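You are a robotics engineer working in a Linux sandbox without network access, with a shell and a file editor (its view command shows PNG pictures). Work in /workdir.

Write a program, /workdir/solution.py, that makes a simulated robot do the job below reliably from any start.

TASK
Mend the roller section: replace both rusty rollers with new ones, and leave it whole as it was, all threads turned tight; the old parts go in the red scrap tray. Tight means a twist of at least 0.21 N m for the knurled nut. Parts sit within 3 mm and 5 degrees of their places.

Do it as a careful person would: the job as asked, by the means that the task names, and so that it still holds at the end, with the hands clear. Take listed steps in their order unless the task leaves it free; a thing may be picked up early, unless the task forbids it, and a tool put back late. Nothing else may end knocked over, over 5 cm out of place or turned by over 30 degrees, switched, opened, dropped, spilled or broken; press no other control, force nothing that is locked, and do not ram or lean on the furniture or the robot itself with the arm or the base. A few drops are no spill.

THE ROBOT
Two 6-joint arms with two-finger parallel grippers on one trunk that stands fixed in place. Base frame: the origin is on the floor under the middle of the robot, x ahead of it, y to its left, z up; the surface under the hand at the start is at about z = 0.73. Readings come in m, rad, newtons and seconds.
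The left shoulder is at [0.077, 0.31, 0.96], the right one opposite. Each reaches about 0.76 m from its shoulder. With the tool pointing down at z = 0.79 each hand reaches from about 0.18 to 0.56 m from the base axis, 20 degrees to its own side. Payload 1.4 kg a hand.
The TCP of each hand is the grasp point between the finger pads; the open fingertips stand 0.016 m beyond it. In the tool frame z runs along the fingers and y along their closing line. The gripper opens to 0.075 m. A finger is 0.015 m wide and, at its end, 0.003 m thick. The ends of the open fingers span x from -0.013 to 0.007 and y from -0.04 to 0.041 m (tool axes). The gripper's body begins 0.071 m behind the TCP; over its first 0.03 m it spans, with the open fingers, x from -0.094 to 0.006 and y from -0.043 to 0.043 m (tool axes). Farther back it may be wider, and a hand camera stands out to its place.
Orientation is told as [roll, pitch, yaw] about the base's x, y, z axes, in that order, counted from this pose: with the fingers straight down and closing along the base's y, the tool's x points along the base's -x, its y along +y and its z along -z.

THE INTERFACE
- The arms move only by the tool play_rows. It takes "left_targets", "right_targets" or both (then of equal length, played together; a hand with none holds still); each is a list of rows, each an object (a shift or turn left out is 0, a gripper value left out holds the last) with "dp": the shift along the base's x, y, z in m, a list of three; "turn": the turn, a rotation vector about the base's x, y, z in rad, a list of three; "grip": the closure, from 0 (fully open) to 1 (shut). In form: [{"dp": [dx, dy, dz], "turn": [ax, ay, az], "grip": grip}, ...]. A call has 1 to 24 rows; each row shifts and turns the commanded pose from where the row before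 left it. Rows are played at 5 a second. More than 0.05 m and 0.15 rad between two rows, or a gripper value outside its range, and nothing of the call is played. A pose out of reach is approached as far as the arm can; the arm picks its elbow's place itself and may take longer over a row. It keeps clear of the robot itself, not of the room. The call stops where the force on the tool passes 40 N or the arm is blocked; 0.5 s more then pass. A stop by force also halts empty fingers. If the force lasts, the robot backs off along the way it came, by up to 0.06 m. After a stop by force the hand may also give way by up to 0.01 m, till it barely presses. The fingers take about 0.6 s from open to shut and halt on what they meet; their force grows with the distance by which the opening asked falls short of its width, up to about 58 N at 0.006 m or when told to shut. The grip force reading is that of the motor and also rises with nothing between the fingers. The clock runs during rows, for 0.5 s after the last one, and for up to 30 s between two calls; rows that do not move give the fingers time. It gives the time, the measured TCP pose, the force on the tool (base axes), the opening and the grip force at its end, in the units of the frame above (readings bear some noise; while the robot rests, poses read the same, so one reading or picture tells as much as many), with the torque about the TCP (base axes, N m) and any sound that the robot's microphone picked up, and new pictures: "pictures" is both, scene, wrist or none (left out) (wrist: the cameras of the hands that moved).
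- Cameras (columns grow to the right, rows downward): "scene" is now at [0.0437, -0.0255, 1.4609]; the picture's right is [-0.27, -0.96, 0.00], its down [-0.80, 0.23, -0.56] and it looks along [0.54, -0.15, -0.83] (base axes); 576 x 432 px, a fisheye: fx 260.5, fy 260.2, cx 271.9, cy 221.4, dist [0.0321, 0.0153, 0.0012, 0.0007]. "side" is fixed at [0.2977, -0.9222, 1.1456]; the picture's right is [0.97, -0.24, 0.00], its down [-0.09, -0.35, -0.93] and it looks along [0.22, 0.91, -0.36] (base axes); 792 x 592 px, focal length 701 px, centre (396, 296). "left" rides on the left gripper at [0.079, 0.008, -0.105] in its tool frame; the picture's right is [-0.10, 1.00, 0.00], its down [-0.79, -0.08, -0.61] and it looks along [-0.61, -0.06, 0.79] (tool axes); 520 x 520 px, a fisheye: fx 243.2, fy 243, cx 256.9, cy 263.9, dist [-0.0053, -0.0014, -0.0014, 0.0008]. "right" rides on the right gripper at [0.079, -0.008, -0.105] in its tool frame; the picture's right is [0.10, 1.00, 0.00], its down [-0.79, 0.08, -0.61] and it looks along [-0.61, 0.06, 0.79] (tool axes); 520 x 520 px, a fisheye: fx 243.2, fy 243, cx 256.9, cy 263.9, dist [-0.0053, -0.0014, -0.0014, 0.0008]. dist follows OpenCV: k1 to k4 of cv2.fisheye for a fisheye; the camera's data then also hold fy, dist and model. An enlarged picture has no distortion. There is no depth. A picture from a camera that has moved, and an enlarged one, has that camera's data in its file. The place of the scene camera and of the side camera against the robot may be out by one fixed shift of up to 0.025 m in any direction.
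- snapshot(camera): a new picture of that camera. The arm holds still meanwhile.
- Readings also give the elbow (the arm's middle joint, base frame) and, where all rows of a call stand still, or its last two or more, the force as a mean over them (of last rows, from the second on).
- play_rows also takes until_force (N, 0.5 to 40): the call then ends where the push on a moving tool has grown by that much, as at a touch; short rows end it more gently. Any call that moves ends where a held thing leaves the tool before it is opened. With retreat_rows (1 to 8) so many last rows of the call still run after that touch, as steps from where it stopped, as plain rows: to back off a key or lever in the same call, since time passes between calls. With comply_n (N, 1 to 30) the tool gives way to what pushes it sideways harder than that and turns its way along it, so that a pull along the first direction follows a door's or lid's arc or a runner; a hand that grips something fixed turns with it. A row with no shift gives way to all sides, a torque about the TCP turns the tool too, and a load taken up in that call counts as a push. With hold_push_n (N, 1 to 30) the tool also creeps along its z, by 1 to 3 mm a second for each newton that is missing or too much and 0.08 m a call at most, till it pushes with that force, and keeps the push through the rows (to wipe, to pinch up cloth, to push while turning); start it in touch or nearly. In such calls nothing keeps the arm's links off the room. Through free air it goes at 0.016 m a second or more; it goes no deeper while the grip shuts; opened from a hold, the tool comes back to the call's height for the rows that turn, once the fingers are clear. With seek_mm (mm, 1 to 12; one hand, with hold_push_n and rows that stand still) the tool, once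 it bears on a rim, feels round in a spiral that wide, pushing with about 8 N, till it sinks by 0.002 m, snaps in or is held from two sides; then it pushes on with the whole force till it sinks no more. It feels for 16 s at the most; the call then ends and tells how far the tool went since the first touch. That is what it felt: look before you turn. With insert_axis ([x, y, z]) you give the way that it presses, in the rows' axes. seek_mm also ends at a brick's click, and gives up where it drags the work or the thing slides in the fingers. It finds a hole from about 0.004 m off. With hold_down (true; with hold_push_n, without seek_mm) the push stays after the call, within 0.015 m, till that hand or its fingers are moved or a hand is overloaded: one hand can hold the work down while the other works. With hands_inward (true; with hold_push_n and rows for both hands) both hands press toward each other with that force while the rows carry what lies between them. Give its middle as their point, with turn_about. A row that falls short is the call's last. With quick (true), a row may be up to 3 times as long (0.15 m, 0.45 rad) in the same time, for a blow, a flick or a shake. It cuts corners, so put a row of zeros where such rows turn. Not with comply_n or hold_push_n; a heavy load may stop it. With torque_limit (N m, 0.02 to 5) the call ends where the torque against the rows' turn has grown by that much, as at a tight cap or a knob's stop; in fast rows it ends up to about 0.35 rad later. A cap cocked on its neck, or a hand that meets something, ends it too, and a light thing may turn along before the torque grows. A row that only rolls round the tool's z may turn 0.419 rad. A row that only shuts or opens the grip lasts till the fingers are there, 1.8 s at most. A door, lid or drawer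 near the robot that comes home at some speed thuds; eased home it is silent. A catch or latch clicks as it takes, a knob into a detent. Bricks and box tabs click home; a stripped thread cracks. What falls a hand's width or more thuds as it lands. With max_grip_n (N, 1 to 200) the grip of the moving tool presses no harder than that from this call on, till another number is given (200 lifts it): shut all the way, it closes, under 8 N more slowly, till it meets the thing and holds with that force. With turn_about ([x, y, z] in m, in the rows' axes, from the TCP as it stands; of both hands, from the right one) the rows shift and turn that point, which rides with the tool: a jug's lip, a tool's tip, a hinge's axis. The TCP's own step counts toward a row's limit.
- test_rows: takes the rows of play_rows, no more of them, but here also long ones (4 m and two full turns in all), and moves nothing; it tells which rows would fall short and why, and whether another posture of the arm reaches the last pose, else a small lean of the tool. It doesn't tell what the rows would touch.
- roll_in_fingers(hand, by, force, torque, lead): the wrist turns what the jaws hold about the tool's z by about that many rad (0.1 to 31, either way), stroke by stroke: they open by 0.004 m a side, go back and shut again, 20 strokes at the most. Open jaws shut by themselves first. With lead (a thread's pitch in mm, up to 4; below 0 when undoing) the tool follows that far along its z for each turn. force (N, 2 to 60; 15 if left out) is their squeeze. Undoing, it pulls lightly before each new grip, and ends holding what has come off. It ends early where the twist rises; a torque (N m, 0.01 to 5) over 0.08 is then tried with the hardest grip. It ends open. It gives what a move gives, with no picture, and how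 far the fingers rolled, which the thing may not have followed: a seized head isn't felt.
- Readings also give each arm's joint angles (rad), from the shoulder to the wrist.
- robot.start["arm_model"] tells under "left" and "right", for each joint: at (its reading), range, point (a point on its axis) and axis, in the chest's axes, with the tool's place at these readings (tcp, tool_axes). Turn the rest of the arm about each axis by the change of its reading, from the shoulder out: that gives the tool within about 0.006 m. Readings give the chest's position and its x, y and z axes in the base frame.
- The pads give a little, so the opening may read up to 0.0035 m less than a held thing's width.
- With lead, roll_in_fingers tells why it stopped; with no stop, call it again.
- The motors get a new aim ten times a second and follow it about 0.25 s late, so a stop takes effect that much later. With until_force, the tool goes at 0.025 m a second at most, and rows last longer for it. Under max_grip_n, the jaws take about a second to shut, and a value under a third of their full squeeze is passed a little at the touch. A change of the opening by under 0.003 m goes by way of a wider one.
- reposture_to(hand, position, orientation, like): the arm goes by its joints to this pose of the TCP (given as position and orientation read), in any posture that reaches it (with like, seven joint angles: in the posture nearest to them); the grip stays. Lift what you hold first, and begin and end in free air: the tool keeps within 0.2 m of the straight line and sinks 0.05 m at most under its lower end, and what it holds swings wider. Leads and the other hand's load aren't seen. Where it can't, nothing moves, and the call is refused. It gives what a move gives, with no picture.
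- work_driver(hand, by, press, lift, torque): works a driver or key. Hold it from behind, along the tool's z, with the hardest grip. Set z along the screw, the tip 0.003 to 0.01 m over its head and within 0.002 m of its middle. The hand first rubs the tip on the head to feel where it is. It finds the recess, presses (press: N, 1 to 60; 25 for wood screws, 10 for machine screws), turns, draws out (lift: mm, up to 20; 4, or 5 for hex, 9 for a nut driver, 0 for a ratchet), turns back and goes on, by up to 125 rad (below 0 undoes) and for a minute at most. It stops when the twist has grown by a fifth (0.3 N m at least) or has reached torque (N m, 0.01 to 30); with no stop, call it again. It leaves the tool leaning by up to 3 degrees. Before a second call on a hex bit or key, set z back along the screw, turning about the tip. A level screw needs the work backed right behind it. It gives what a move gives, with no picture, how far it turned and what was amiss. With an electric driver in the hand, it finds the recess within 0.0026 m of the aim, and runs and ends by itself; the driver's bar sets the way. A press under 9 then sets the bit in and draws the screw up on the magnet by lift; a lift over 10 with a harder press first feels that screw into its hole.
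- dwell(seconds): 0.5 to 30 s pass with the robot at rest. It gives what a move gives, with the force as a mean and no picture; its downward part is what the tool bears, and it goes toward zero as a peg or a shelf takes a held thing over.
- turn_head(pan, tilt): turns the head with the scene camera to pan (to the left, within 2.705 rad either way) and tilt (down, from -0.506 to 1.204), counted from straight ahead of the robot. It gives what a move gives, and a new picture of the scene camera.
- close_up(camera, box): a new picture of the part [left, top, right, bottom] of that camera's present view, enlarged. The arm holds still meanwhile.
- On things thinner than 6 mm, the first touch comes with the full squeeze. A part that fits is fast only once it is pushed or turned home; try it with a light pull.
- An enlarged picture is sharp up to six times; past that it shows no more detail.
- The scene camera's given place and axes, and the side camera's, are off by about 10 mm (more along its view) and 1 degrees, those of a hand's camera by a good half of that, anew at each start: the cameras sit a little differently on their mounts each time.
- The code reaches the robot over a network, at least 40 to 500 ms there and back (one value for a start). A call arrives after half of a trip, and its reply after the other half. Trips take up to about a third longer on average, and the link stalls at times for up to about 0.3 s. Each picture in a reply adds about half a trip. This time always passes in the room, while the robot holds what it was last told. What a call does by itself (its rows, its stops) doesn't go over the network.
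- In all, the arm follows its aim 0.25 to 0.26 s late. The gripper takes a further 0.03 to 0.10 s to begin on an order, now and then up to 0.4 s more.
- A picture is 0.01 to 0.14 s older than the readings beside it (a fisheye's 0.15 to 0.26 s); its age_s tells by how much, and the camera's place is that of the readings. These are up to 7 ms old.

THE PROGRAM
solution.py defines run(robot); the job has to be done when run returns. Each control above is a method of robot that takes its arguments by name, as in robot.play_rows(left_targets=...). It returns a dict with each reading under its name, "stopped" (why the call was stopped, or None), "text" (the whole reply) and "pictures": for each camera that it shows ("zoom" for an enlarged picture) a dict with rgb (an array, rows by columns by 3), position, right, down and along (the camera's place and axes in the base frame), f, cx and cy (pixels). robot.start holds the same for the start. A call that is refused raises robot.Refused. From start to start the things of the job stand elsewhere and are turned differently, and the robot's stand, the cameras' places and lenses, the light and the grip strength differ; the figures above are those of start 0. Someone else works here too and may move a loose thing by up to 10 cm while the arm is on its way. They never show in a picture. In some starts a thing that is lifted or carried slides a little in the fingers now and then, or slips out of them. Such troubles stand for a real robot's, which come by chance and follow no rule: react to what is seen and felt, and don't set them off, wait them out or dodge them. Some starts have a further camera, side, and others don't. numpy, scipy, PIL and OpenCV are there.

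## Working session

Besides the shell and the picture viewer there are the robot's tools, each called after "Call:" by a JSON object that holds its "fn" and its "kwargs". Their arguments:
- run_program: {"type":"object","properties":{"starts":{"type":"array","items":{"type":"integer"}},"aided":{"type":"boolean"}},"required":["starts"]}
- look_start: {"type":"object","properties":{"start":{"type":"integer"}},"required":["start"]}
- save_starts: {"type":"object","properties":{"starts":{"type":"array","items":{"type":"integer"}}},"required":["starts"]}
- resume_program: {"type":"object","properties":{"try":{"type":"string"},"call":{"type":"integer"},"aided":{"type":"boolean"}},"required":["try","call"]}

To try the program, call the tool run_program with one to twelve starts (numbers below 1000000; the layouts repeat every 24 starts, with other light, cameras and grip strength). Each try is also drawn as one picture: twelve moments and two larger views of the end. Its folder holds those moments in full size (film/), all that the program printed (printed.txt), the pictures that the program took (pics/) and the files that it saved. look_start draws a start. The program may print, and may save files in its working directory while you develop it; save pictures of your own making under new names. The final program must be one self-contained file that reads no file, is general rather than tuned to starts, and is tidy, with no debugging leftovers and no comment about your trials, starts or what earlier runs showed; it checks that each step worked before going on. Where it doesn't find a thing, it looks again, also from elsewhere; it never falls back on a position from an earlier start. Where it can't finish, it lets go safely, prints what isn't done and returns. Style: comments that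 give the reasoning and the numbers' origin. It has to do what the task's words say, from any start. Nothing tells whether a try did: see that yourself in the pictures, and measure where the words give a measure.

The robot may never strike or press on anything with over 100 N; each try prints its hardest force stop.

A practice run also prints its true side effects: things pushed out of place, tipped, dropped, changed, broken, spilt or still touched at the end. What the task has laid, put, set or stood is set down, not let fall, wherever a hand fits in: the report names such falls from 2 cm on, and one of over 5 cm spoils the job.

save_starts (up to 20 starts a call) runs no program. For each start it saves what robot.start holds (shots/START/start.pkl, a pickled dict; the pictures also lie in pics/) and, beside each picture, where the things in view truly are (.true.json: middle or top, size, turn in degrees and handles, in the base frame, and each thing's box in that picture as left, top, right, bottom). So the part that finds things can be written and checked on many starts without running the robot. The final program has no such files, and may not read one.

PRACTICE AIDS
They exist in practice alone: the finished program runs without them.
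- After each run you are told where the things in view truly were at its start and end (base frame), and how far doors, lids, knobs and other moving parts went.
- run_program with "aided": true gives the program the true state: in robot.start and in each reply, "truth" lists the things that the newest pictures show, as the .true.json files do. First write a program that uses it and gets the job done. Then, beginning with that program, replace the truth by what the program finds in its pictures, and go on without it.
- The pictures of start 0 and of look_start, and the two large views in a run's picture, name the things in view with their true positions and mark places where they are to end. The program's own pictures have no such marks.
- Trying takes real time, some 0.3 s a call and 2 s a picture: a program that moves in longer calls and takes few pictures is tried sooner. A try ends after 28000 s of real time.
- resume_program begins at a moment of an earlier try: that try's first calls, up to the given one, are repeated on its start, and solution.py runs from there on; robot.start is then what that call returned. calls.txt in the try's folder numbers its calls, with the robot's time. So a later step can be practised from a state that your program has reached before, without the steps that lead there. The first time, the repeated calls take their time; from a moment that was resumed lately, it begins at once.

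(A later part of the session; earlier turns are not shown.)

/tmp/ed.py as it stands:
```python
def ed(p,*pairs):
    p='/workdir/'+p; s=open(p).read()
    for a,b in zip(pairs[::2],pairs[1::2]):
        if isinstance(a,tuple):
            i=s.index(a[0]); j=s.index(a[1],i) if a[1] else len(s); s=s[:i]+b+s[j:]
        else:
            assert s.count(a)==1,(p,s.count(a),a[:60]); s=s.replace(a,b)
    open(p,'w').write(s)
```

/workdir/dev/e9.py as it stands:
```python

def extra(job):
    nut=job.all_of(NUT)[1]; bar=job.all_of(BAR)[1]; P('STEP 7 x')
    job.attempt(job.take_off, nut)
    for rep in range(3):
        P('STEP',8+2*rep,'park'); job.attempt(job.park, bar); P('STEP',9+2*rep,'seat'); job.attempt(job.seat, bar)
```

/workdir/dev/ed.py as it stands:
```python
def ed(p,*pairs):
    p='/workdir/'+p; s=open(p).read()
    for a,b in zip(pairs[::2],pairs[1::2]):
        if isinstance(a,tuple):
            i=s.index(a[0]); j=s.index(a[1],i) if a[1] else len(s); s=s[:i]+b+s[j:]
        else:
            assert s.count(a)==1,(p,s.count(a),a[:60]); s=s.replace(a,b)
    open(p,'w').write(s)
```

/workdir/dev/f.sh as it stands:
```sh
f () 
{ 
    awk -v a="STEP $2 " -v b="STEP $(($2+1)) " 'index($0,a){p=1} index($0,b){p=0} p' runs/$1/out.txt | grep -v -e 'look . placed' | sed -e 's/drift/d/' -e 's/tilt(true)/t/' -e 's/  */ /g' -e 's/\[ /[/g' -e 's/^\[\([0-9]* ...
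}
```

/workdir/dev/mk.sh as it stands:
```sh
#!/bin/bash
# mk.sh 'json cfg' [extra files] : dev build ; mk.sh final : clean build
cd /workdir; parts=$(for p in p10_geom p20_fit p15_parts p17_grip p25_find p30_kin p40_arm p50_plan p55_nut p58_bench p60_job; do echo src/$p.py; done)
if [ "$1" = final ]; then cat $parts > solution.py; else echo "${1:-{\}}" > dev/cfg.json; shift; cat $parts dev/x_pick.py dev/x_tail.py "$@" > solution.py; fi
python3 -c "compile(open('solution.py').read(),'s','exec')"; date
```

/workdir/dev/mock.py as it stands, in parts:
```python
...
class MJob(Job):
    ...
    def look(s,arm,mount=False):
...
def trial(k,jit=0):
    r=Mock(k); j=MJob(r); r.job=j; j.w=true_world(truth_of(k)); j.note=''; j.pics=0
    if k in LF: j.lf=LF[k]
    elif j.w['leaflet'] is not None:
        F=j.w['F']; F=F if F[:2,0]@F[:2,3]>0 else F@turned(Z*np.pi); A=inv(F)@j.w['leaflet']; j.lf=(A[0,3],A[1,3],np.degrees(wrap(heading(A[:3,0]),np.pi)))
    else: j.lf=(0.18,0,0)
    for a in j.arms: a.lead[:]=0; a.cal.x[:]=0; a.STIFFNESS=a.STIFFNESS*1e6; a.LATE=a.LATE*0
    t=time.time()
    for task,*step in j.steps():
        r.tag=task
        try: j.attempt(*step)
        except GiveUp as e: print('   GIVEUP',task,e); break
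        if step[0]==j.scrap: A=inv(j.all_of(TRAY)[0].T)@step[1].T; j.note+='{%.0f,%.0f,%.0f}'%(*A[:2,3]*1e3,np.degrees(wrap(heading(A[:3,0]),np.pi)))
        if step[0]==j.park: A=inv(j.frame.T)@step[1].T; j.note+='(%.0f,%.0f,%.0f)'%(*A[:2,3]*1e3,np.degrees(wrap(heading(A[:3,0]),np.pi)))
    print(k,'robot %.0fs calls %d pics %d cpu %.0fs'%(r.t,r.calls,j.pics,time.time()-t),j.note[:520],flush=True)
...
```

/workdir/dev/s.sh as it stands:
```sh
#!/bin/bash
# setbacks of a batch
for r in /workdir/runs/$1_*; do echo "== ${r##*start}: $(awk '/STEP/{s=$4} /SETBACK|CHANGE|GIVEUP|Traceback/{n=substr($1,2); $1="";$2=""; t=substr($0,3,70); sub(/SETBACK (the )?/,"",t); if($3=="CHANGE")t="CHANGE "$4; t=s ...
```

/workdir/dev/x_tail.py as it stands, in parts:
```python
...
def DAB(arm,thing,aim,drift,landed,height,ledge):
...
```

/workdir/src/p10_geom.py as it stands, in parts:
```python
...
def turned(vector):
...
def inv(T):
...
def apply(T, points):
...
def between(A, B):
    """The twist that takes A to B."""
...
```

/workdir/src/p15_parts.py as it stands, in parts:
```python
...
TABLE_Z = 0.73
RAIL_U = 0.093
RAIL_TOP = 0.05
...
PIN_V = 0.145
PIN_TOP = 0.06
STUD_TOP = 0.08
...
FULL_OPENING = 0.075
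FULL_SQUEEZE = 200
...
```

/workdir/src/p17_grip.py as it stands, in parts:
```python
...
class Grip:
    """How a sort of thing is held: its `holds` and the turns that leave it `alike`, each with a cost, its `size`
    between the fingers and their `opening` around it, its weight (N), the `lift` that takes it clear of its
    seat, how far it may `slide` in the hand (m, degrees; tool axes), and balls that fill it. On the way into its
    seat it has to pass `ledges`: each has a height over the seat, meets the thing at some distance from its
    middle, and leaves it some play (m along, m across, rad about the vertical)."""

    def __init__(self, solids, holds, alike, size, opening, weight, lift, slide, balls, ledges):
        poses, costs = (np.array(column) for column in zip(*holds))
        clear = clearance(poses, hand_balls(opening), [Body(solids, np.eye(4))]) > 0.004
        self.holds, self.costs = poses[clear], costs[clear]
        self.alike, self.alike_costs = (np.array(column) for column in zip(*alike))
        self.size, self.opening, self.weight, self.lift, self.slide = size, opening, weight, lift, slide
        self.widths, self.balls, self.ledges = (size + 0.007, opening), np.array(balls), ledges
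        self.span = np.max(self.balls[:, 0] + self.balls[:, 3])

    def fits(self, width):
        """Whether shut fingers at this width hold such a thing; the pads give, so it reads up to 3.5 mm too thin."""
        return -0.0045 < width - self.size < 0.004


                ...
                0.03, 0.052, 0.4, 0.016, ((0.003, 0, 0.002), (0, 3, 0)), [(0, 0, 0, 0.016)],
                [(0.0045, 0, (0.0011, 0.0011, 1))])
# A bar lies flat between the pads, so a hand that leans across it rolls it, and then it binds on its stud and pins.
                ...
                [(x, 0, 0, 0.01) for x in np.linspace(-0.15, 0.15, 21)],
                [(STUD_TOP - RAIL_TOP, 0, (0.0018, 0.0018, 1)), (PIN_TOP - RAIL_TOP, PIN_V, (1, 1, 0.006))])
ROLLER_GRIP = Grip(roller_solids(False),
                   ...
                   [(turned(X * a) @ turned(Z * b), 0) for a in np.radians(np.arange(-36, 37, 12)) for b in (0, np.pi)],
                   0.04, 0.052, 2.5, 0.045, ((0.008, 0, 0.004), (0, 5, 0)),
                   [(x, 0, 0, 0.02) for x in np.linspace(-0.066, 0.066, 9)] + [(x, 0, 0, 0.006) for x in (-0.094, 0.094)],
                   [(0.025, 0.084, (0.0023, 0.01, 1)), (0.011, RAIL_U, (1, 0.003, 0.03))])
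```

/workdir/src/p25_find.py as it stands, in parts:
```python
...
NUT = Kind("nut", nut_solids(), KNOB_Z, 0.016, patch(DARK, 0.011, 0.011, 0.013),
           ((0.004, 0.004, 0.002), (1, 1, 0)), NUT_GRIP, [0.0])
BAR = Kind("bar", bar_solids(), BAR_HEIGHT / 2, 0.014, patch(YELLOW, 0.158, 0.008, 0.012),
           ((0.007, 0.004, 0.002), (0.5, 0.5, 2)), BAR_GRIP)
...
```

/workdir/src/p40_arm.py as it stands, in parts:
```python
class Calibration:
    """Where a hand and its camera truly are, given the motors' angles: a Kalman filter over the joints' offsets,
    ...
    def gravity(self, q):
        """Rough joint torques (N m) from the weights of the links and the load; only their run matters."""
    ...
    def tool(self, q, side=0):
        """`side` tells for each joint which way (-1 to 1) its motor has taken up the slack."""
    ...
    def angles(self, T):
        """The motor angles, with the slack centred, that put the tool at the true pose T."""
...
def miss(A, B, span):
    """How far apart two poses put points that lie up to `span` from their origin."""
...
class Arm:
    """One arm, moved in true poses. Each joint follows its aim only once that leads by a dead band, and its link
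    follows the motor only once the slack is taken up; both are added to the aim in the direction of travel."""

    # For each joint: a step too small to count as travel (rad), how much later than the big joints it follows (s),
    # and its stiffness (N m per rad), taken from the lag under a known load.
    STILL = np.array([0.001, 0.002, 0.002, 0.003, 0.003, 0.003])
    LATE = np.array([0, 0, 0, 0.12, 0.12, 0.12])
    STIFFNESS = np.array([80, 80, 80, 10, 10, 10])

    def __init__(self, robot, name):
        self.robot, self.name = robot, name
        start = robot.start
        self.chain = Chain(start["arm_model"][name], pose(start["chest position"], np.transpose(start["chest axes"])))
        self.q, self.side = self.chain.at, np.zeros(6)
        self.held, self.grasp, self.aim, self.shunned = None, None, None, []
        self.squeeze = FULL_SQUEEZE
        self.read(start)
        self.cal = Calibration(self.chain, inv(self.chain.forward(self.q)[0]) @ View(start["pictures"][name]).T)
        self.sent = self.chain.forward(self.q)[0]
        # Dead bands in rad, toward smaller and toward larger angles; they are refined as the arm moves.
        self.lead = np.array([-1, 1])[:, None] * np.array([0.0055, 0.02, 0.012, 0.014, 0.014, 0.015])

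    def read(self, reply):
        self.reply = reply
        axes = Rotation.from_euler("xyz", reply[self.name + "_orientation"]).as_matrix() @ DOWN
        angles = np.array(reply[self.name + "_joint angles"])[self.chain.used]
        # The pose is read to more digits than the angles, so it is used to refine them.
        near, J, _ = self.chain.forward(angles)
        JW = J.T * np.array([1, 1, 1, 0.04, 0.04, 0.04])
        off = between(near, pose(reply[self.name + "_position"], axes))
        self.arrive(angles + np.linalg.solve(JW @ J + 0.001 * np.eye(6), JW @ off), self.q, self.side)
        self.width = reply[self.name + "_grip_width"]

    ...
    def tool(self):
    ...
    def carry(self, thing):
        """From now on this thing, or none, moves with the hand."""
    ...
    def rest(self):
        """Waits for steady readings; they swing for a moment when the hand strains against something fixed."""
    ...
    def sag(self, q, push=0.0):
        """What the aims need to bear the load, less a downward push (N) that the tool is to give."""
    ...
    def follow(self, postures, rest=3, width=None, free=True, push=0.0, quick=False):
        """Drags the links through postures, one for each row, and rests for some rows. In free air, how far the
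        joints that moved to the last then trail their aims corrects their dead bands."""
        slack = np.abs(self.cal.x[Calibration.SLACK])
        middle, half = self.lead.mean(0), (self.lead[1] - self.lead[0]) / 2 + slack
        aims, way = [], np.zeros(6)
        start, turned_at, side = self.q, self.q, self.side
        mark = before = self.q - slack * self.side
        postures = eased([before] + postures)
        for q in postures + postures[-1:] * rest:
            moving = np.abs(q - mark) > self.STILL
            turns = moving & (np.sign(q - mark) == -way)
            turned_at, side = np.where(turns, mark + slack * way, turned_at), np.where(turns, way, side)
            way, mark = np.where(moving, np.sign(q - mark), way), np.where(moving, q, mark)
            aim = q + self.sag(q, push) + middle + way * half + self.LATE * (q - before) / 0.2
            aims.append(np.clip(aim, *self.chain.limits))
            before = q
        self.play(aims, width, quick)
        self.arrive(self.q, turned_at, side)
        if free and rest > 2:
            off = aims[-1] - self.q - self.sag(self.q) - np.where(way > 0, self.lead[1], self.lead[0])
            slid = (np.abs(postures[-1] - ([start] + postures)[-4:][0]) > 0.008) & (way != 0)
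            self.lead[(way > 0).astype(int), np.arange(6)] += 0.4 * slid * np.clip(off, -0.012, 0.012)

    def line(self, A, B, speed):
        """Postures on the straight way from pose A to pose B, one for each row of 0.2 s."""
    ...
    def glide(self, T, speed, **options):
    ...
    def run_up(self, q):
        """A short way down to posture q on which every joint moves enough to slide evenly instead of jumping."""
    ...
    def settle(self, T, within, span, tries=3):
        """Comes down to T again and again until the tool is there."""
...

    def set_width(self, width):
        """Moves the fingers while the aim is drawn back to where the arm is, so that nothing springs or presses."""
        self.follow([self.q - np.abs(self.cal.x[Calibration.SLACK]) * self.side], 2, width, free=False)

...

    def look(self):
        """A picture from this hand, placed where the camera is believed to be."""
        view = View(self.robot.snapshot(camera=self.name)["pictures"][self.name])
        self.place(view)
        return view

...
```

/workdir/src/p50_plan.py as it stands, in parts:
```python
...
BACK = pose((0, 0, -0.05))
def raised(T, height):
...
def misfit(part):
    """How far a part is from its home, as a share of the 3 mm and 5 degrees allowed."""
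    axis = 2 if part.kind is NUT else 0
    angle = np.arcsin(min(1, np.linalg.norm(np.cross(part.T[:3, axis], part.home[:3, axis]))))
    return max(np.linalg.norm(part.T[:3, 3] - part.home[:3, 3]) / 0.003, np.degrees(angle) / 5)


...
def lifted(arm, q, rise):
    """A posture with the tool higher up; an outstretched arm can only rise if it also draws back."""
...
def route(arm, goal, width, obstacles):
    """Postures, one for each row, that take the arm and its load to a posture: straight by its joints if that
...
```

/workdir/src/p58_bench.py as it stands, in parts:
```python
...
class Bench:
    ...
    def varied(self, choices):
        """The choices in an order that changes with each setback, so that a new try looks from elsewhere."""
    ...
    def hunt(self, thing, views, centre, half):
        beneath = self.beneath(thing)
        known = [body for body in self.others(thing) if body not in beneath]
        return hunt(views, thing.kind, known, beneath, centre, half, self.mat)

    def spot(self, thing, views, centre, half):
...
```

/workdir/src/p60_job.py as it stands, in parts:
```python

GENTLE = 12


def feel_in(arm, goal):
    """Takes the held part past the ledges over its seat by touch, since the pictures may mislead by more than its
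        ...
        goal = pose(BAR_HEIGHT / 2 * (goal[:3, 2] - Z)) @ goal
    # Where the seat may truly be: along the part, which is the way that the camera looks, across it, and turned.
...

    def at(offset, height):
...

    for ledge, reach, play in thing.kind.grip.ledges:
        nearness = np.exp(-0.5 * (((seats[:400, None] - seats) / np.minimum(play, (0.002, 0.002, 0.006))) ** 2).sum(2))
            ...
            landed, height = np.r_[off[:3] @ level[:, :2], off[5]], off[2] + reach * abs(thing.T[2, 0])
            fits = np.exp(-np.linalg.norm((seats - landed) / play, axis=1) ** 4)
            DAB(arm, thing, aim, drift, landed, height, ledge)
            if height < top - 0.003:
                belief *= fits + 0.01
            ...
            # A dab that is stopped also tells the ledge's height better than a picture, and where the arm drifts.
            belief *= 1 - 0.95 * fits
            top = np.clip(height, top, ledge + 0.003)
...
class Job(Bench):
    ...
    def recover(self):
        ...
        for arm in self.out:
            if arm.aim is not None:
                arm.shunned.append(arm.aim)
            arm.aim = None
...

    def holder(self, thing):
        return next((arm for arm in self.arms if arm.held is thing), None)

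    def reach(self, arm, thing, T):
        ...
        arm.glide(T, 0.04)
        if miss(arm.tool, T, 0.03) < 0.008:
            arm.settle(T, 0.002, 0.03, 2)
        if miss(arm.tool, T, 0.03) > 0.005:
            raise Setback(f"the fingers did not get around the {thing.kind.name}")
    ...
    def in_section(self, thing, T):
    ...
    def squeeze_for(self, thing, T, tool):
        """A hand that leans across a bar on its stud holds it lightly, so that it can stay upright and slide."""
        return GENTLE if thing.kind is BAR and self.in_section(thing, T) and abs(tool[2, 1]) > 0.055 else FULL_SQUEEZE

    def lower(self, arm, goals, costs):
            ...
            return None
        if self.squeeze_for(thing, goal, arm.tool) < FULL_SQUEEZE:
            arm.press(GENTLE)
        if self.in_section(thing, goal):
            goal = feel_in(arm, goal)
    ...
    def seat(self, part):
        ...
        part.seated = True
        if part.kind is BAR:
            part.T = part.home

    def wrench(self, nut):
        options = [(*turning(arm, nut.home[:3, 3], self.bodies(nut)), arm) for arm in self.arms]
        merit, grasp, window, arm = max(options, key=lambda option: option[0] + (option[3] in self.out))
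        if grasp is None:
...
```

View /workdir/runs/024_start35/film.png

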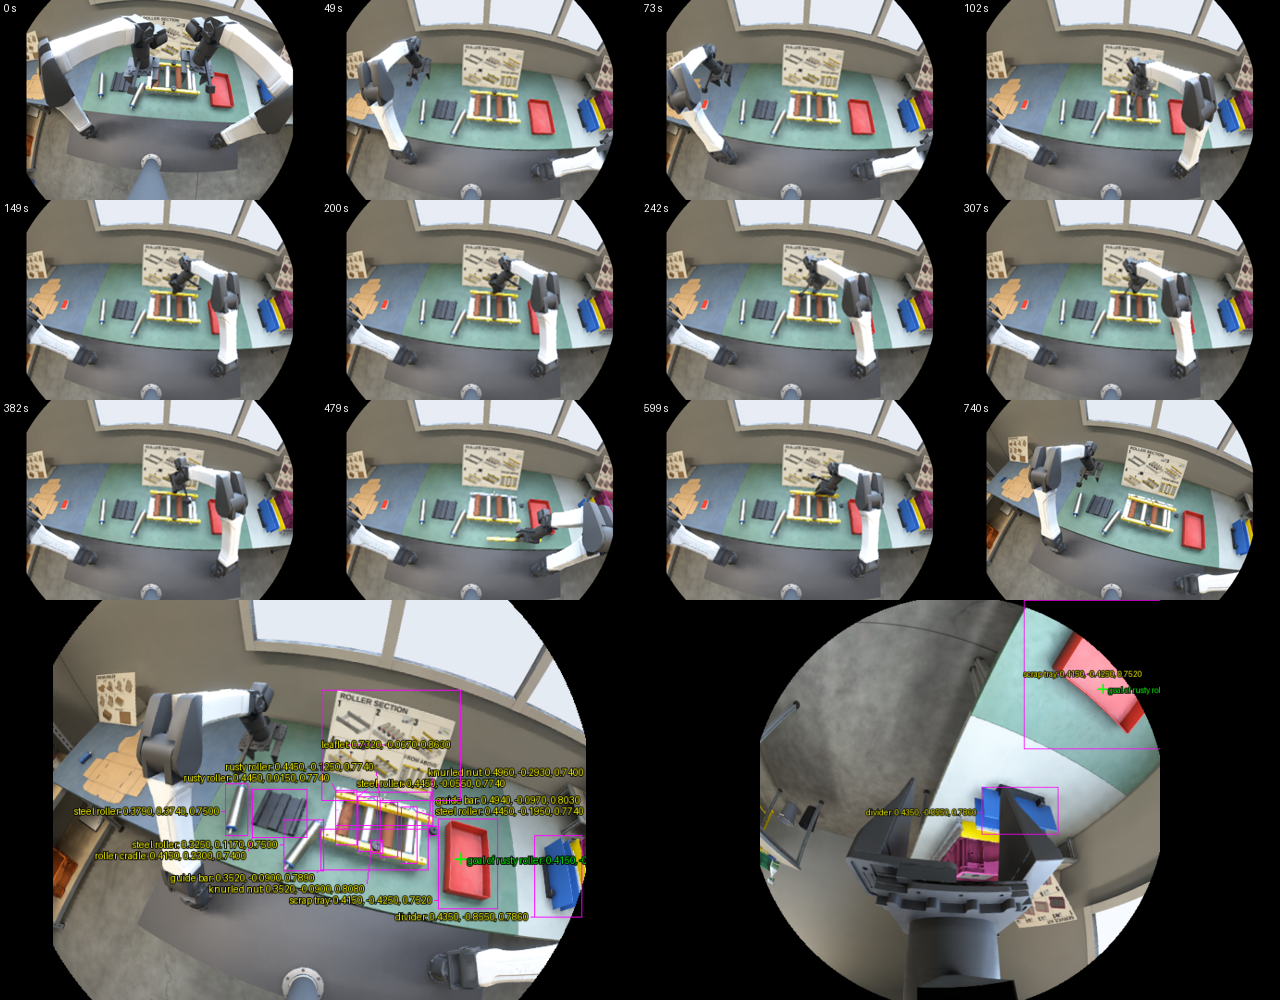

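```bash
cd /workdir; cat > /tmp/e1.py <<'E'
exec(open('/workdir/dev/ed.py').read())
ed('src/p17_grip.py',
"0.04, 0.052, 2.5, 0.045","0.04, 0.052, 3.6, 0.045",
"[(0.0045, 0, (0.0011, 0.0011, 1))]","[(0.0045, 0, (0.0011, 0.0011, 1), 0)]",
"[(STUD_TOP - RAIL_TOP, 0, (0.0018, 0.0018, 1)), (PIN_TOP - RAIL_TOP, PIN_V, (1, 1, 0.006))]","[(STUD_TOP - RAIL_TOP, 0, (0.0014, 0.0014, 1), 5), (PIN_TOP - RAIL_TOP, PIN_V, (1, 1, 0.006), 5)]",
"[(0.025, 0.084, (0.0023, 0.01, 1)), (0.011, RAIL_U, (1, 0.003, 0.03))]","[(0.025, 0.084, (0.0023, 0.01, 1), 0), (0.011, RAIL_U, (1, 0.003, 0.03), 0)]",
'''middle, and leaves it some play (m along, m across, rad about the vertical)."""''','''middle, leaves it some play (m along, m across, rad about the vertical), and may have a taper that centres it
    under some push (N)."""''')
ed('src/p40_arm.py',
'''    STIFFNESS = np.array([80, 80, 80, 10, 10, 10])
''','''    STIFFNESS = np.array([80, 80, 80, 10, 10, 10])
    # Dead bands toward smaller and toward larger angles, fitted to the lag in free air: rad without load, and rad
    # for each N m that the joint bears.
    BAND = np.array([[-7, -4.3, -11, -8, -11.5, -11.5], [6.7, 8.6, 9, 6, 11.5, 11.5]]) / 1000
    BAND_GROWTH = np.array([[0, -2.6, -0.4, -3.2, -16, 0], [0, 1.33, 0.4, 3.1, 16, 0]]) / 1000
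''',
('        # Dead bands in rad, toward','\n    def read('),'        self.lead = self.BAND.copy()\n',
"        middle, half = self.lead.mean(0), (self.lead[1] - self.lead[0]) / 2 + slack\n","",
'''            aim = q + self.sag(q, push) + middle + way * half + self.LATE * (q - before) / 0.2
''','''            low, high = self.lead + self.BAND_GROWTH * np.abs(self.cal.gravity(q))
            lead = (low + high) / 2 + way * (high - low) / 2
            aim = q + self.sag(q, push) + lead + way * slack + self.LATE * (q - before) / 0.2
''',
"self.sag(self.q) - np.where(way > 0, self.lead[1], self.lead[0])","self.sag(self.q) - lead",
"+= 0.4 * slid * np.clip(off, -0.012, 0.012)","+= 0.3 * slid * np.clip(off, -0.01, 0.01)",
('    def set_width(','    def look(self)'),'''    def set_width(self, width, rest=2):
        """Moves the fingers while the aim is drawn back to where the arm is, so that nothing springs or presses."""
        self.follow([self.q - np.abs(self.cal.x[Calibration.SLACK]) * self.side], rest, width, free=False)

    def press(self, squeeze):
        """Shuts the fingers with at most this force (N); with a limit they take a second longer."""
        self.squeeze = squeeze
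        self.set_width(0.0, 2 if squeeze == FULL_SQUEEZE else 9)

''')
ed('src/p50_plan.py',
'''    axis = 2 if part.kind is NUT else 0
''','''    if part.kind is BAR:
        # A picture is less sure of a bar's place than its pins are: it is home if both ends are down around them.
        off = apply(part.T, (-PIN_V * X, PIN_V * X)) - apply(part.home, (-PIN_V * X, PIN_V * X))
        return np.abs(off @ part.home[:3, :3] / (0.006, 0.003, 0.005)).max()
    axis = 2 if part.kind is NUT else 0
''')
ed('src/p60_job.py',
"GENTLE = 12\n\n\n","",
('    for ledge, reach, play in','            fits = np.exp('),'''    def landing(reach):
        arm.rest()
        off = between(goal, thing.T)
        return np.r_[off[:3] @ level[:, :2], off[5]], off[2] + reach * abs(thing.T[2, 0])

    for ledge, reach, play, push in thing.kind.grip.ledges:
        nearness = np.exp(-0.5 * (((seats[:400, None] - seats) / np.minimum(play, (0.002, 0.002, 0.006))) ** 2).sum(2))
        top, margin = ledge, 0.005 if push else 0.003
        for count in range(10 if guided.any() else 24):
            aim = seats[(nearness @ belief).argmax()]
            over, under = (at(aim - drift, ledge + height) @ inv(arm.grasp) for height in (0.002, -0.007))
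            if guided.any() and count == 0:
                arm.glide(under, 0.015, rest=1, free=False)
            else:
                arm.follow(arm.run_up(arm.cal.angles(over)) + arm.line(over, under, 0.015), 1, free=False)
            landed, height = landing(reach)
            if push and height > top - margin:
                # An outstretched arm is so soft that the dab itself presses with hardly a newton.
                DAB(arm, thing, aim, drift, landed, height, ledge - 0.001)
                arm.follow([arm.cal.angles(under)], 3, free=False, push=push)
                height = landing(reach)[1]
''',
"if height < top - 0.003:","if height < top - margin:",
"belief *= 1 - 0.95 * fits","belief *= 1 - 0.9 * fits",
('            if arm.aim is not None:\n','    def holder('),'''            aim, arm.aim = arm.aim, None
            if aim is not None:
                arm.shunned.append(aim)
            arm.rest()
            start = arm.tool[:3, 3]
            at_work = aim is not None and np.linalg.norm(start - aim[:3, 3]) < 0.045
            if arm.held and arm.width < arm.held.kind.grip.size / 2:
                self.write_off(arm)
            if arm.held and at_work:
                above = raised(aim, arm.held.kind.grip.lift)
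                with contextlib.suppress(Setback):
                    arm.glide(above, 0.03, free=False)
                arm.rest()
                if arm.tool[2, 3] < min(start[2] + 0.01, above[2, 3] - 0.025):
                    # What keeps the load from rising also bears it.
                    self.write_off(arm)
            arm.squeeze = FULL_SQUEEZE
            if arm.held:
                arm.set_width(0.0)
            elif arm.reply[arm.name + "_gripper_force"] > 5:
                arm.set_width(min(arm.width + 0.018, FULL_OPENING))
            if at_work and not arm.held:
                arm.glide(aim @ BACK, 0.04, free=False)
            if arm.tool[2, 3] < TABLE_Z + 0.12:
                above = lifted(arm, arm.q, 0.05)
                arm.follow(route(arm, above, arm.width, []) + arm.run_up(above))

    def write_off(self, arm):
        arm.held.lost = True
        arm.carry(None)

''',
'''        if miss(arm.tool, T, 0.03) < 0.008:
            arm.settle(T, 0.002, 0.03, 2)
''','''        if miss(arm.tool, T, 0.03) < 0.013:
            arm.settle(T, 0.002, 0.03)
''',
'''        return GENTLE if thing.kind is BAR and self.in_section(thing, T) and abs(tool[2, 1]) > 0.055 else FULL_SQUEEZE
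''','''        leans = thing.kind is BAR and self.in_section(thing, T) and abs(tool[2, 1]) > 0.11
        return int(self.varied((25, FULL_SQUEEZE, 15))[0]) if leans else FULL_SQUEEZE
''',
'''        if self.squeeze_for(thing, goal, arm.tool) < FULL_SQUEEZE:
            arm.press(GENTLE)
''','''        if self.squeeze_for(thing, goal, arm.tool) < FULL_SQUEEZE:
            arm.press(self.squeeze_for(thing, goal, arm.tool))
''')
E
python3 /tmp/e1.py; sed -i 's/for a in j.arms: a.lead\[:\]=0;/for a in j.arms: a.lead[:]=0; a.BAND_GROWTH=a.BAND_GROWTH*0;/' dev/mock.py; dev/mk.sh '{"until":7}' dev/e9.py; sed -n '/^def feel_in/,/^class Job/p' src/p60_job.py | tail -26
```

```text
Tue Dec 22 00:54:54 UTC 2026
            else:
                arm.follow(arm.run_up(arm.cal.angles(over)) + arm.line(over, under, 0.015), 1, free=False)
            landed, height = landing(reach)
            if push and height > top - margin:
                # An outstretched arm is so soft that the dab itself presses with hardly a newton.
                DAB(arm, thing, aim, drift, landed, height, ledge - 0.001)
                arm.follow([arm.cal.angles(under)], 3, free=False, push=push)
                height = landing(reach)[1]
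            fits = np.exp(-np.linalg.norm((seats - landed) / play, axis=1) ** 4)
            DAB(arm, thing, aim, drift, landed, height, ledge)
            if height < top - margin:
                belief *= fits + 0.01
                break
            # A dab that is stopped also tells the ledge's height better than a picture, and where the arm drifts.
            belief *= 1 - 0.9 * fits
            top = np.clip(height, top, ledge + 0.003)
            drift += ~guided * (landed - aim) / min(count + 1.4, 3)
        else:
            raise Setback(f"the {thing.kind.name} did not find its seat")
        # From here on this ledge guides the part, in the directions in which it leaves little play.
        guided = np.array(play) < 0.005
        seats[:, guided] = np.average(seats, 0, belief)[guided]
    return at(np.average(seats, 0, belief) - drift, 0)


class Job(Bench):
```

```bash
cd /workdir; cat > /tmp/e1.py <<'E'
exec(open('/workdir/dev/ed.py').read())
ed('src/p58_bench.py',
'''        return hunt(views, thing.kind, known, beneath, centre, half, self.mat)
''','''        T, share = hunt(views, thing.kind, known, beneath, centre, half, self.mat)
        # A thing that looks the same both ways round has most likely turned the lesser way.
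        return (T @ turned(Z * np.pi) if T is not None and T[:3, 0] @ thing.T[:3, 0] < 0 else T), share
''')
E
python3 /tmp/e1.py; sed -i 's/range(3)/range(2)/' dev/e9.py; dev/mk.sh '{"until":7}' dev/e9.py
```

```text
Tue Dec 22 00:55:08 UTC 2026
```

Call:
{"fn": "run_program", "kwargs": {"starts": [28,52,24,35,46], "aided": true}}

```text
start 28: the program ran to its end; ended at 928 s after 233 calls; force stops 0; side effects: none; picture: runs/025_start28/film.png
truly, at the start (base frame, m): steel roller middle [0.436, 0.272, 0.75], turned -73.0 degrees; steel roller middle [0.545, -0.105, 0.774], turned -90.0 degrees; steel roller middle [0.417, 0.062, 0.75], turned 93.0 degrees; steel roller middle [0.545, -0.245, 0.774], turned -90.0 degrees; guide bar middle [0.452, -0.14, 0.789], turned -90.0 degrees; guide bar middle [0.638, -0.14, 0.789], turned -90.0 degrees; knurled nut middle [0.452, -0.14, 0.808], turned -90.0 degrees; knurled nut middle [0.638, -0.14, 0.808], turned -90.0 degrees; rusty roller middle [0.545, -0.035, 0.774], turned -90.0 degrees; rusty roller middle [0.545, -0.175, 0.774], turned -90.0 degrees; red scrap tray top [0.515, -0.475, 0.733], turned -90.0 degrees; roller cradle middle [0.515, 0.18, 0.74], turned -90.0 degrees; scrap tray middle [0.515, -0.475, 0.752], turned -90.0 degrees
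truly, at the end (base frame, m): steel roller middle [0.436, 0.272, 0.75], turned -73.0 degrees; steel roller middle [0.545, -0.105, 0.774], turned -90.0 degrees; steel roller middle [0.417, 0.062, 0.75], turned 93.0 degrees; steel roller middle [0.545, -0.245, 0.774], turned -90.0 degrees; guide bar middle [0.452, -0.14, 0.789], turned -90.0 degrees; guide bar middle [0.638, -0.14, 0.789], turned -90.0 degrees; knurled nut middle [0.452, -0.14, 0.808], turned -90.0 degrees; knurled nut middle [0.373, 0.153, 0.74], turned -6.0 degrees; rusty roller middle [0.545, -0.035, 0.774], turned -90.0 degrees; rusty roller middle [0.545, -0.174, 0.774], turned -90.0 degrees; red scrap tray top [0.515, -0.475, 0.733], turned -90.0 degrees; leaflet middle [0.82, -0.115, 0.863], turned -80.0 degrees; scrap tray middle [0.515, -0.475, 0.752], turned -90.0 degrees; brown mailer right front ear middle [0.363, 0.885, 0.731], turned to -0.0 degrees (shut 90.0, open 0.0); roller cradle middle [0.515, 0.18, 0.74], turned -90.0 degrees; spare reflector middle [0.495, 0.685, 0.739], turned 10.0 degrees
truly, parts that move: brown mailer right inner wall turns from 90 (shut) to 0 (open) degrees: 0 at the start, 0 to 0 on the way, 0 at the end; brown mailer right front ear turns from 90 (shut) to 0 (open) degrees: -0 at the start, -0 to -0 on the way, -0 at the end; brown mailer right wall top turns from 90 (shut) to 0 (open) degrees: 0 at the start, 0 to 0 on the way, 0 at the end
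GIVEUP take the nuts off stopped in row 9 (right hand): the held thing left the tool; the commanded pose is now the measured one

start 52: the program ran to its end; ended at 883 s after 230 calls; force stops 0; side effects: none; picture: runs/025_start52/film.png
truly, at the start (base frame, m): steel roller middle [0.436, 0.271, 0.75], turned -73.0 degrees; steel roller middle [0.545, -0.105, 0.774], turned -90.0 degrees; steel roller middle [0.417, 0.061, 0.75], turned 93.0 degrees; steel roller middle [0.545, -0.245, 0.774], turned -90.0 degrees; guide bar middle [0.452, -0.14, 0.789], turned -90.0 degrees; guide bar middle [0.638, -0.14, 0.789], turned -90.0 degrees; knurled nut middle [0.452, -0.14, 0.808], turned -90.0 degrees; knurled nut middle [0.638, -0.14, 0.808], turned -90.0 degrees; rusty roller middle [0.545, -0.035, 0.774], turned -90.0 degrees; rusty roller middle [0.545, -0.175, 0.774], turned -90.0 degrees; red scrap tray top [0.515, -0.475, 0.733], turned -90.0 degrees; roller cradle middle [0.515, 0.18, 0.74], turned -90.0 degrees; scrap tray middle [0.515, -0.475, 0.752], turned -90.0 degrees
truly, at the end (base frame, m): steel roller middle [0.436, 0.271, 0.75], turned -73.0 degrees; steel roller middle [0.545, -0.105, 0.774], turned -90.0 degrees; steel roller middle [0.417, 0.061, 0.75], turned 93.0 degrees; steel roller middle [0.545, -0.245, 0.774], turned -90.0 degrees; guide bar middle [0.452, -0.14, 0.789], turned -90.0 degrees; guide bar middle [0.638, -0.14, 0.789], turned -90.0 degrees; knurled nut middle [0.452, -0.14, 0.808], turned -90.0 degrees; knurled nut middle [0.345, -0.372, 0.74], turned -22.0 degrees; rusty roller middle [0.545, -0.035, 0.774], turned -90.0 degrees; rusty roller middle [0.545, -0.175, 0.774], turned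 -90.0 degrees; red scrap tray top [0.515, -0.475, 0.733], turned -90.0 degrees; leaflet middle [0.82, -0.116, 0.863], turned -80.0 degrees; scrap tray middle [0.515, -0.475, 0.752], turned -90.0 degrees; brown mailer right front ear middle [0.363, 0.885, 0.731], turned to -0.0 degrees (shut 90.0, open 0.0); roller cradle middle [0.515, 0.18, 0.74], turned -90.0 degrees
truly, parts that move: brown mailer right front ear turns from 90 (shut) to 0 (open) degrees: -0 at the start, -0 to -0 on the way, -0 at the end; brown mailer right inner wall turns from 90 (shut) to 0 (open) degrees: 0 at the start, 0 to 0 on the way, 0 at the end; brown mailer right wall top turns from 90 (shut) to 0 (open) degrees: 0 at the start, 0 to 0 on the way, 0 at the end
GIVEUP take the nuts off the bar sticks

start 24: the program ran to its end; ended at 762 s after 279 calls; force stops 0; side effects: none; picture: runs/025_start24/film.png
truly, at the start (base frame, m): steel roller middle [0.521, 0.363, 0.75], turned -90.0 degrees; steel roller middle [0.495, -0.055, 0.774], turned -90.0 degrees; steel roller middle [0.502, 0.174, 0.758], turned -125.0 degrees; steel roller middle [0.495, -0.195, 0.774], turned -90.0 degrees; guide bar middle [0.402, -0.09, 0.789], turned -90.0 degrees; guide bar middle [0.588, -0.09, 0.789], turned -90.0 degrees; knurled nut middle [0.402, -0.09, 0.808], turned -90.0 degrees; knurled nut middle [0.588, -0.09, 0.808], turned -90.0 degrees; rusty roller middle [0.495, 0.015, 0.774], turned -90.0 degrees; rusty roller middle [0.495, -0.125, 0.774], turned -90.0 degrees; red scrap tray top [0.465, -0.425, 0.733], turned -90.0 degrees; roller cradle middle [0.523, 0.204, 0.74], turned -125.0 degrees; scrap tray middle [0.465, -0.425, 0.752], turned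 -90.0 degrees
truly, at the end (base frame, m): steel roller middle [0.521, 0.363, 0.75], turned -90.0 degrees; steel roller middle [0.495, -0.055, 0.774], turned -90.0 degrees; steel roller middle [0.502, 0.174, 0.758], turned -125.0 degrees; steel roller middle [0.495, -0.195, 0.774], turned -90.0 degrees; guide bar middle [0.402, -0.09, 0.789], turned -90.0 degrees; guide bar middle [0.588, -0.09, 0.789], turned -90.0 degrees; knurled nut middle [0.402, -0.09, 0.808], turned -90.0 degrees; knurled nut middle [0.405, 0.122, 0.74], turned -58.0 degrees; rusty roller middle [0.495, 0.015, 0.774], turned -90.0 degrees; rusty roller middle [0.495, -0.125, 0.774], turned -90.0 degrees; red scrap tray top [0.465, -0.425, 0.733], turned -90.0 degrees; leaflet middle [0.747, -0.168, 0.863], turned -82.0 degrees; scrap tray middle [0.465, -0.425, 0.752], turned -90.0 degrees; roller cradle middle [0.523, 0.204, 0.74], turned -125.0 degrees; spare reflector middle [0.445, 0.735, 0.739], turned 10.0 degrees
truly, parts that move: brown mailer right front ear turns from 90 (shut) to 0 (open) degrees: -0 at the start, -0 to -0 on the way, -0 at the end; brown mailer right inner wall turns from 90 (shut) to 0 (open) degrees: 0 at the start, 0 to 0 on the way, 0 at the end

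start 35: the program ran to its end; ended at 680 s after 222 calls; force stops 0; side effects: none; picture: runs/025_start35/film.png
truly, at the start (base frame, m): steel roller middle [0.379, 0.374, 0.75], turned -77.0 degrees; steel roller middle [0.445, -0.055, 0.774], turned -90.0 degrees; steel roller middle [0.325, 0.117, 0.75], turned -106.0 degrees; steel roller middle [0.445, -0.195, 0.774], turned -90.0 degrees; guide bar middle [0.352, -0.09, 0.789], turned -90.0 degrees; guide bar middle [0.538, -0.09, 0.789], turned -90.0 degrees; knurled nut middle [0.352, -0.09, 0.808], turned -90.0 degrees; knurled nut middle [0.538, -0.09, 0.808], turned -90.0 degrees; rusty roller middle [0.445, 0.015, 0.774], turned -90.0 degrees; rusty roller middle [0.445, -0.125, 0.774], turned -90.0 degrees; red scrap tray top [0.415, -0.425, 0.733], turned -90.0 degrees; roller cradle middle [0.415, 0.23, 0.74], turned -90.0 degrees; scrap tray middle [0.415, -0.425, 0.752], turned -90.0 degrees
truly, at the end (base frame, m): steel roller middle [0.379, 0.374, 0.75], turned -77.0 degrees; steel roller middle [0.445, -0.055, 0.774], turned -90.0 degrees; steel roller middle [0.325, 0.117, 0.75], turned -106.0 degrees; steel roller middle [0.445, -0.195, 0.774], turned -90.0 degrees; guide bar middle [0.352, -0.09, 0.789], turned -90.0 degrees; guide bar middle [0.538, -0.09, 0.789], turned -90.0 degrees; knurled nut middle [0.352, -0.09, 0.808], turned -90.0 degrees; knurled nut middle [0.509, -0.293, 0.74], turned -58.0 degrees; rusty roller middle [0.445, 0.015, 0.774], turned -90.0 degrees; rusty roller middle [0.445, -0.125, 0.774], turned -90.0 degrees; red scrap tray top [0.415, -0.425, 0.733], turned -90.0 degrees; leaflet middle [0.732, -0.067, 0.863], turned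 -91.0 degrees; scrap tray middle [0.415, -0.425, 0.752], turned -90.0 degrees; spare reflector middle [0.395, 0.735, 0.739], turned 10.0 degrees; roller cradle middle [0.415, 0.23, 0.74], turned -90.0 degrees; brown mailer right inner wall middle [0.36, 0.861, 0.731], turned to 0.0 degrees (shut 90.0, open 0.0)
truly, parts that move: brown mailer right inner wall turns from 90 (shut) to 0 (open) degrees: 0 at the start, 0 to 0 on the way, 0 at the end; brown mailer right front ear turns from 90 (shut) to 0 (open) degrees: -0 at the start, -0 to -0 on the way, -0 at the end; brown mailer right wall top turns from 90 (shut) to 0 (open) degrees: 0 at the start, 0 to 0 on the way, 0 at the end

start 46: the program ran to its end; ended at 1052 s after 406 calls; force stops 0; side effects: none; picture: runs/025_start46/film.png
truly, at the start (base frame, m): steel roller middle [0.452, 0.361, 0.758], turned -90.0 degrees; steel roller middle [0.495, -0.005, 0.774], turned -90.0 degrees; steel roller middle [0.585, 0.233, 0.752], turned 40.0 degrees; steel roller middle [0.495, -0.145, 0.774], turned -90.0 degrees; guide bar middle [0.402, -0.04, 0.789], turned -90.0 degrees; guide bar middle [0.588, -0.04, 0.789], turned -90.0 degrees; knurled nut middle [0.402, -0.04, 0.808], turned -90.0 degrees; knurled nut middle [0.588, -0.04, 0.808], turned -90.0 degrees; rusty roller middle [0.495, 0.065, 0.774], turned -90.0 degrees; rusty roller middle [0.495, -0.075, 0.774], turned -90.0 degrees; red scrap tray top [0.465, -0.375, 0.733], turned -90.0 degrees; roller cradle middle [0.452, 0.325, 0.74], turned -90.0 degrees; scrap tray middle [0.465, -0.375, 0.752], turned -90.0 degrees
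truly, at the end (base frame, m): steel roller middle [0.452, 0.361, 0.758], turned -90.0 degrees; steel roller middle [0.495, -0.005, 0.774], turned -90.0 degrees; steel roller middle [0.585, 0.233, 0.752], turned 40.0 degrees; steel roller middle [0.495, -0.145, 0.774], turned -90.0 degrees; guide bar middle [0.402, -0.04, 0.789], turned -90.0 degrees; guide bar middle [0.588, -0.04, 0.789], turned -90.0 degrees; knurled nut middle [0.402, -0.04, 0.808], turned -90.0 degrees; knurled nut middle [0.379, 0.18, 0.74], turned -82.0 degrees; rusty roller middle [0.495, 0.065, 0.774], turned -90.0 degrees; rusty roller middle [0.495, -0.075, 0.774], turned -90.0 degrees; red scrap tray top [0.465, -0.375, 0.733], turned -90.0 degrees; leaflet middle [0.779, -0.116, 0.863], turned -101.0 degrees; scrap tray middle [0.465, -0.375, 0.752], turned -90.0 degrees; roller cradle middle [0.452, 0.325, 0.74], turned -90.0 degrees; spare reflector middle [0.445, 0.785, 0.739], turned 10.0 degrees
```

```bash
cd /workdir; dev/s.sh 025
```

```text
== 24:  | s9@191 bar did not find its seat
== 28:  | s8@137 bar sticks+ | s8@161 stopped in row 10 (right hand): the held t | s8@175 stopped in row 7 (right hand): the held th | s8@193 bar sticks | s8@200 stopped in row 7 (right hand): the held th | s8@215 stopped in row 10 (right hand): the held t | s8@233 stopped in row 9 (right hand): the held th | s8@233 GIVEUP take the nuts off stopped in row 9 
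== 35:  | s7@69 fingers lost the nut+
== 46:  | s7@109 nut does not show in the fingers as it sho | s9@195 bar did not go down into its place+ | s11@338 bar did not find its seat+
== 52:  | s7@118 nut does not show in the fingers as it sho | s8@143 stopped in row 9 (right hand): the held th | s8@160 bar sticks | s8@166 stopped in row 10 (right hand): the held t | s8@182 bar sticks+ | s8@201 stopped in row 11 (right hand): the held t | s8@218 bar sticks+ | s8@230 GIVEUP take the nuts off the bar sticks
```

```bash
cd /workdir; . dev/f.sh; W=100; g(){ f $1 $2 | sed -e 's/aim \[[^]]*\] d \[[^]]*\]//'; }; g 025_start28 8 | grep -e plan -e SETB | cut -c1-60; python3 /tmp/t2.py 025_start28 131 137;  python3 /tmp/t2.py 025_start28 144 149; python3 /tmp/t2.py 025_start28 158 161; g 025_start35 9; g 025_start35 11 | grep dab; g 025_start24 9 | head -30
```

```text
124 plan bar[r off-16 p44 t-15]
137 SETBACK the bar sticks
139 plan bar[r off-8 p24 t-17]
153 SETBACK the bar sticks
154 plan bar[r off-16 p44 t-15]
161 SETBACK stopped in row 10 (right hand): the held thing l
169 plan bar[r off3 p0 t20]
175 SETBACK stopped in row 7 (right hand): the held thing le
183 plan bar[r off-10 p24 t-18]
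193 SETBACK the bar sticks
194 plan bar[r off-76 p12 t-18]
200 SETBACK stopped in row 7 (right hand): the held thing le
208 plan bar[r off-67 p0 t18]
215 SETBACK stopped in row 10 (right hand): the held thing l
222 plan bar[r off-80 p24 t-18]
233 SETBACK stopped in row 9 (right hand): the held thing le
131 play_ 12 None 200 t 488.2 w 0.0362 G 0.1 F [-3.1, 0.1, 1.4] [0.6312, -0.1589, 0.7931] 
132 play_ 10 1.0 25 t 490.9 w 0.0182 G 20.9 F [3.9, 1.5, 0.6] [0.6353, -0.1572, 0.7949] 
133 play_ 12 None 25 t 494.2 w 0.0178 G 25.4 F [6.2, 4.5, -15.0] [0.6386, -0.1571, 0.7989] 
134 dwell 0  None t 495.4 w 0.0178 G 26.0 F [8.0, 3.2, -15.2] [0.6386, -0.1571, 0.7991] 
135 play_ 6 None 25 t 497.3 w 0.0178 G 25.5 F [8.7, 3.0, -8.0] [0.636, -0.1579, 0.7977] 
136 play_ 3 0.52 200 t 498.6 w 0.0357 G 0.0 F [-1.8, -0.4, 0.5] [0.6374, -0.1563, 0.8054] 
137 play_ 9 None 200 t 501.1 w 0.0357 G 0.1 F [8.2, 0.8, -0.2] [0.631, -0.1923, 0.846] 
144 play_ 11 None 200 t 550.4 w 0.0357 G 0.0 F [-8.5, -2.2, 0.7] [0.6276, -0.1522, 0.79] 
145 play_ 12 None 200 t 553.5 w 0.0357 G 0.0 F [-3.3, -0.3, 0.5] [0.63, -0.1529, 0.7904] 
146 play_ 12 None 200 t 556.6 w 0.0357 G 0.1 F [-3.0, -0.6, 0.1] [0.631, -0.1516, 0.7917] 
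147 play_ 12 None 200 t 559.7 w 0.0357 G 0.1 F [-3.7, -0.9, 0.7] [0.6323, -0.1519, 0.7928] 
148 play_ 3 1.0 200 t 561.0 w 0.0185 G 54.0 F [4.8, 0.9, 0.4] [0.6338, -0.149, 0.7941] 
149 play_ 12 None 200 t 564.1 w 0.0183 G 54.7 F [2.6, 0.9, -10.8] [0.6368, -0.1493, 0.7985] 
158 play_ 11 None 200 t 612.6 w 0.0364 G 0.0 F [-5.7, -0.6, -0.4] [0.6317, -0.1559, 0.7941] 
159 play_ 12 None 200 t 615.7 w 0.0364 G 0.1 F [1.0, 0.6, 0.5] [0.6341, -0.1583, 0.7963] 
160 play_ 10 1.0 15 t 618.4 w 0.0182 G 12.4 F [2.2, -0.4, 0.1] [0.635, -0.1565, 0.7977] 
161 play_ 13 None 15 t 621.1 w 0.0 G 0.0 F [4.6, 1.1, 0.4] [0.6389, -0.1556, 0.8256] stopped in row 10 (right hand): the held
160 STEP 9 seat
160 plan bar[r off-12 p38 t0]
162 locate bar 82 [-153.9 -12.3 9.1 89.9 0. ] moved [-0.2 -1.2 0.1 0. 0.2 0. ] err [-0.9 -0.3 0.1] y
164 reach True [-0.3 -0.2 -1.1 0.1 0.2 0. ]
168 grasp bar 93 w 15.7 [-154.8 -12.4 49.9 -90. -0.7] slid [0.6 0.4 1. -0.6 0.6 0.3] err [0.2 -0.4 -
171 grasp bar 95 w 15.7 [89.5 0.5 100. 89.9 -0.2] slid [-0.8 0.2 0.8 -0.1 0. -0.1] err [0.5 0.5 -1. 
174 dab 30  at [-0. -0.1 -0.1] h 24.7 tilt 0.2 F [0.8, 0.3, 0.3]
176 dab 10  at [-0.2 0.8 -0.1] h 3.8 tilt 0.2 F [-0.2, -0.7, -1.0]
179 lower True [93. -0.5 58.8 89.9 0. ] F [-2.1, -0.2, 0.5]
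182 locate bar 86 [93.5 -1.6 58.9 89.9 -0. ] moved [0.5 -1.1 0.1 -0. 0. 0. ] err [0.5 -1.6 -0.1] yaw
210 dab 29  at [1.1 -1.4 -0.1] h 29.4 tilt 0.5 F [-1.1, -1.2, 1.7]
212 dab 30  at [1.1 -1.4 -0.1] h 29.2 tilt 0.5 F [-4.0, -2.8, 7.3]
214 dab 30  at [-1. 1.3 -0.1] h 22.2 tilt -0.3 F [0.4, 0.1, -0.4
216 dab 10  at [-1.2 1.7 -0.1] h 2.5 tilt 0.0 F [0.9, 0.4, -0.8]
135 STEP 9 seat
135 plan bar[r off-16 p44 t0]
137 look r unplaced 0.00 [0. 0. 0. 0. 0. 0.]
137 locate bar 84 [-170.3 335.4 10.4 89.6 0.5] moved [-0.1 -0.2 -0.2 0.1 0.1 -0.1] err [-6.3 2.4 1.4
138 reach True [0.4 -1. -0.3 -0.2 0. -0. ]
142 look r unplaced 0.00 [0. 0. 0. 0. 0. 0.]
142 grasp bar 92 w 15.7 [-170.9 333.1 51.1 90. -0.6] slid [0.1 -0.4 -1.6 -0.5 0.4 -0.1] err [-6.9 1.
145 grasp bar 53/75/76 w 15.7 [92.6 0.1 95.3 89.8 -0.2] slid [-0.4 -0.2 0.4 0.4 -0.4 0.1] err [-0.4 
147 dab 29  at [0.5 -2.7 0. ] h 29.3 tilt 0.3 F [-5.3, -1.1, 1.0]
149 dab 30  at [0.5 -2.7 0. ] h 28.0 tilt 0.2 F [3.2, -1.0, 5.8]
151 dab 30  at [0.2 1.7 -0. ] h 23.4 tilt -0.1 F [0.6, 0.7, -1.3]
153 dab 9  at [1.2 1.2 0.1] h 11.9 tilt 0.3 F [2.3, -0.6, 4.1]
155 dab 10  at [1.2 1.2 0.1] h 10.8 tilt 0.2 F [-1.1, -0.6, 6.5]
157 dab 9  at [0.5 0.7 -0.4] h 12.7 tilt 0.6 F [-0.2, -0.5, 1.3]
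159 dab 10  at [0.5 0.7 -0.4] h 10.3 tilt 0.4 F [-1.9, -2.0, 5.6]
161 dab 9  at [0.6 0.5 0.5] h 12.8 tilt 0.5 F [-1.5, -0.3, 1.5]
163 dab 10  at [0.6 0.5 0.5] h 9.9 tilt 0.1 F [1.7, -0.3, 3.7]
165 dab 9  at [0.6 0.7 -0.4] h 13.1 tilt 1.2 F [1.5, 0.5, 2.2]
167 dab 10  at [0.6 0.7 -0.4] h 11.0 tilt 0.7 F [0.8, -1.1, 5.3]
169 dab 9  at [0.5 0.7 -0.3] h 10.4 tilt 0.4 F [-0.4, 1.0, 1.6]
171 dab 10  at [0.5 0.7 -0.3] h 7.9 tilt 0.2 F [2.0, -0.3, 6.3]
173 dab 9  at [0.2 0.5 -0.1] h 9.0 tilt 0.0 F [-1.4, 1.3, 0.9]
175 dab 10  at [0.2 0.5 -0.1] h 7.8 tilt -0.0 F [0.1, 0.1, 5.8]
177 dab 9  at [0.3 0.7 0.4] h 9.3 tilt 0.1 F [-0.8, 0.2, 1.3]
179 dab 10  at [0.3 0.7 0.4] h 7.4 tilt 0.1 F [-1.0, -0.6, 5.1]
181 dab 9  at [0.3 0.7 0.8] h 10.8 tilt -0.6 F [0.8, 1.6, 1.7]
183 dab 10  at [0.3 0.7 0.8] h 9.7 tilt -0.5 F [3.7, 2.1, 3.9]
185 dab 9  at [0.4 0.8 -0.4] h 13.2 tilt 0.6 F [2.9, 0.5, 3.6]
187 dab 10  at [0.4 0.8 -0.4] h 11.0 tilt 0.5 F [-3.3, -1.3, 6.9]
189 dab 9  at [0.8 0.7 -0.8] h 12.5 tilt 0.6 F [-4.5, -0.1, 2.4]
```

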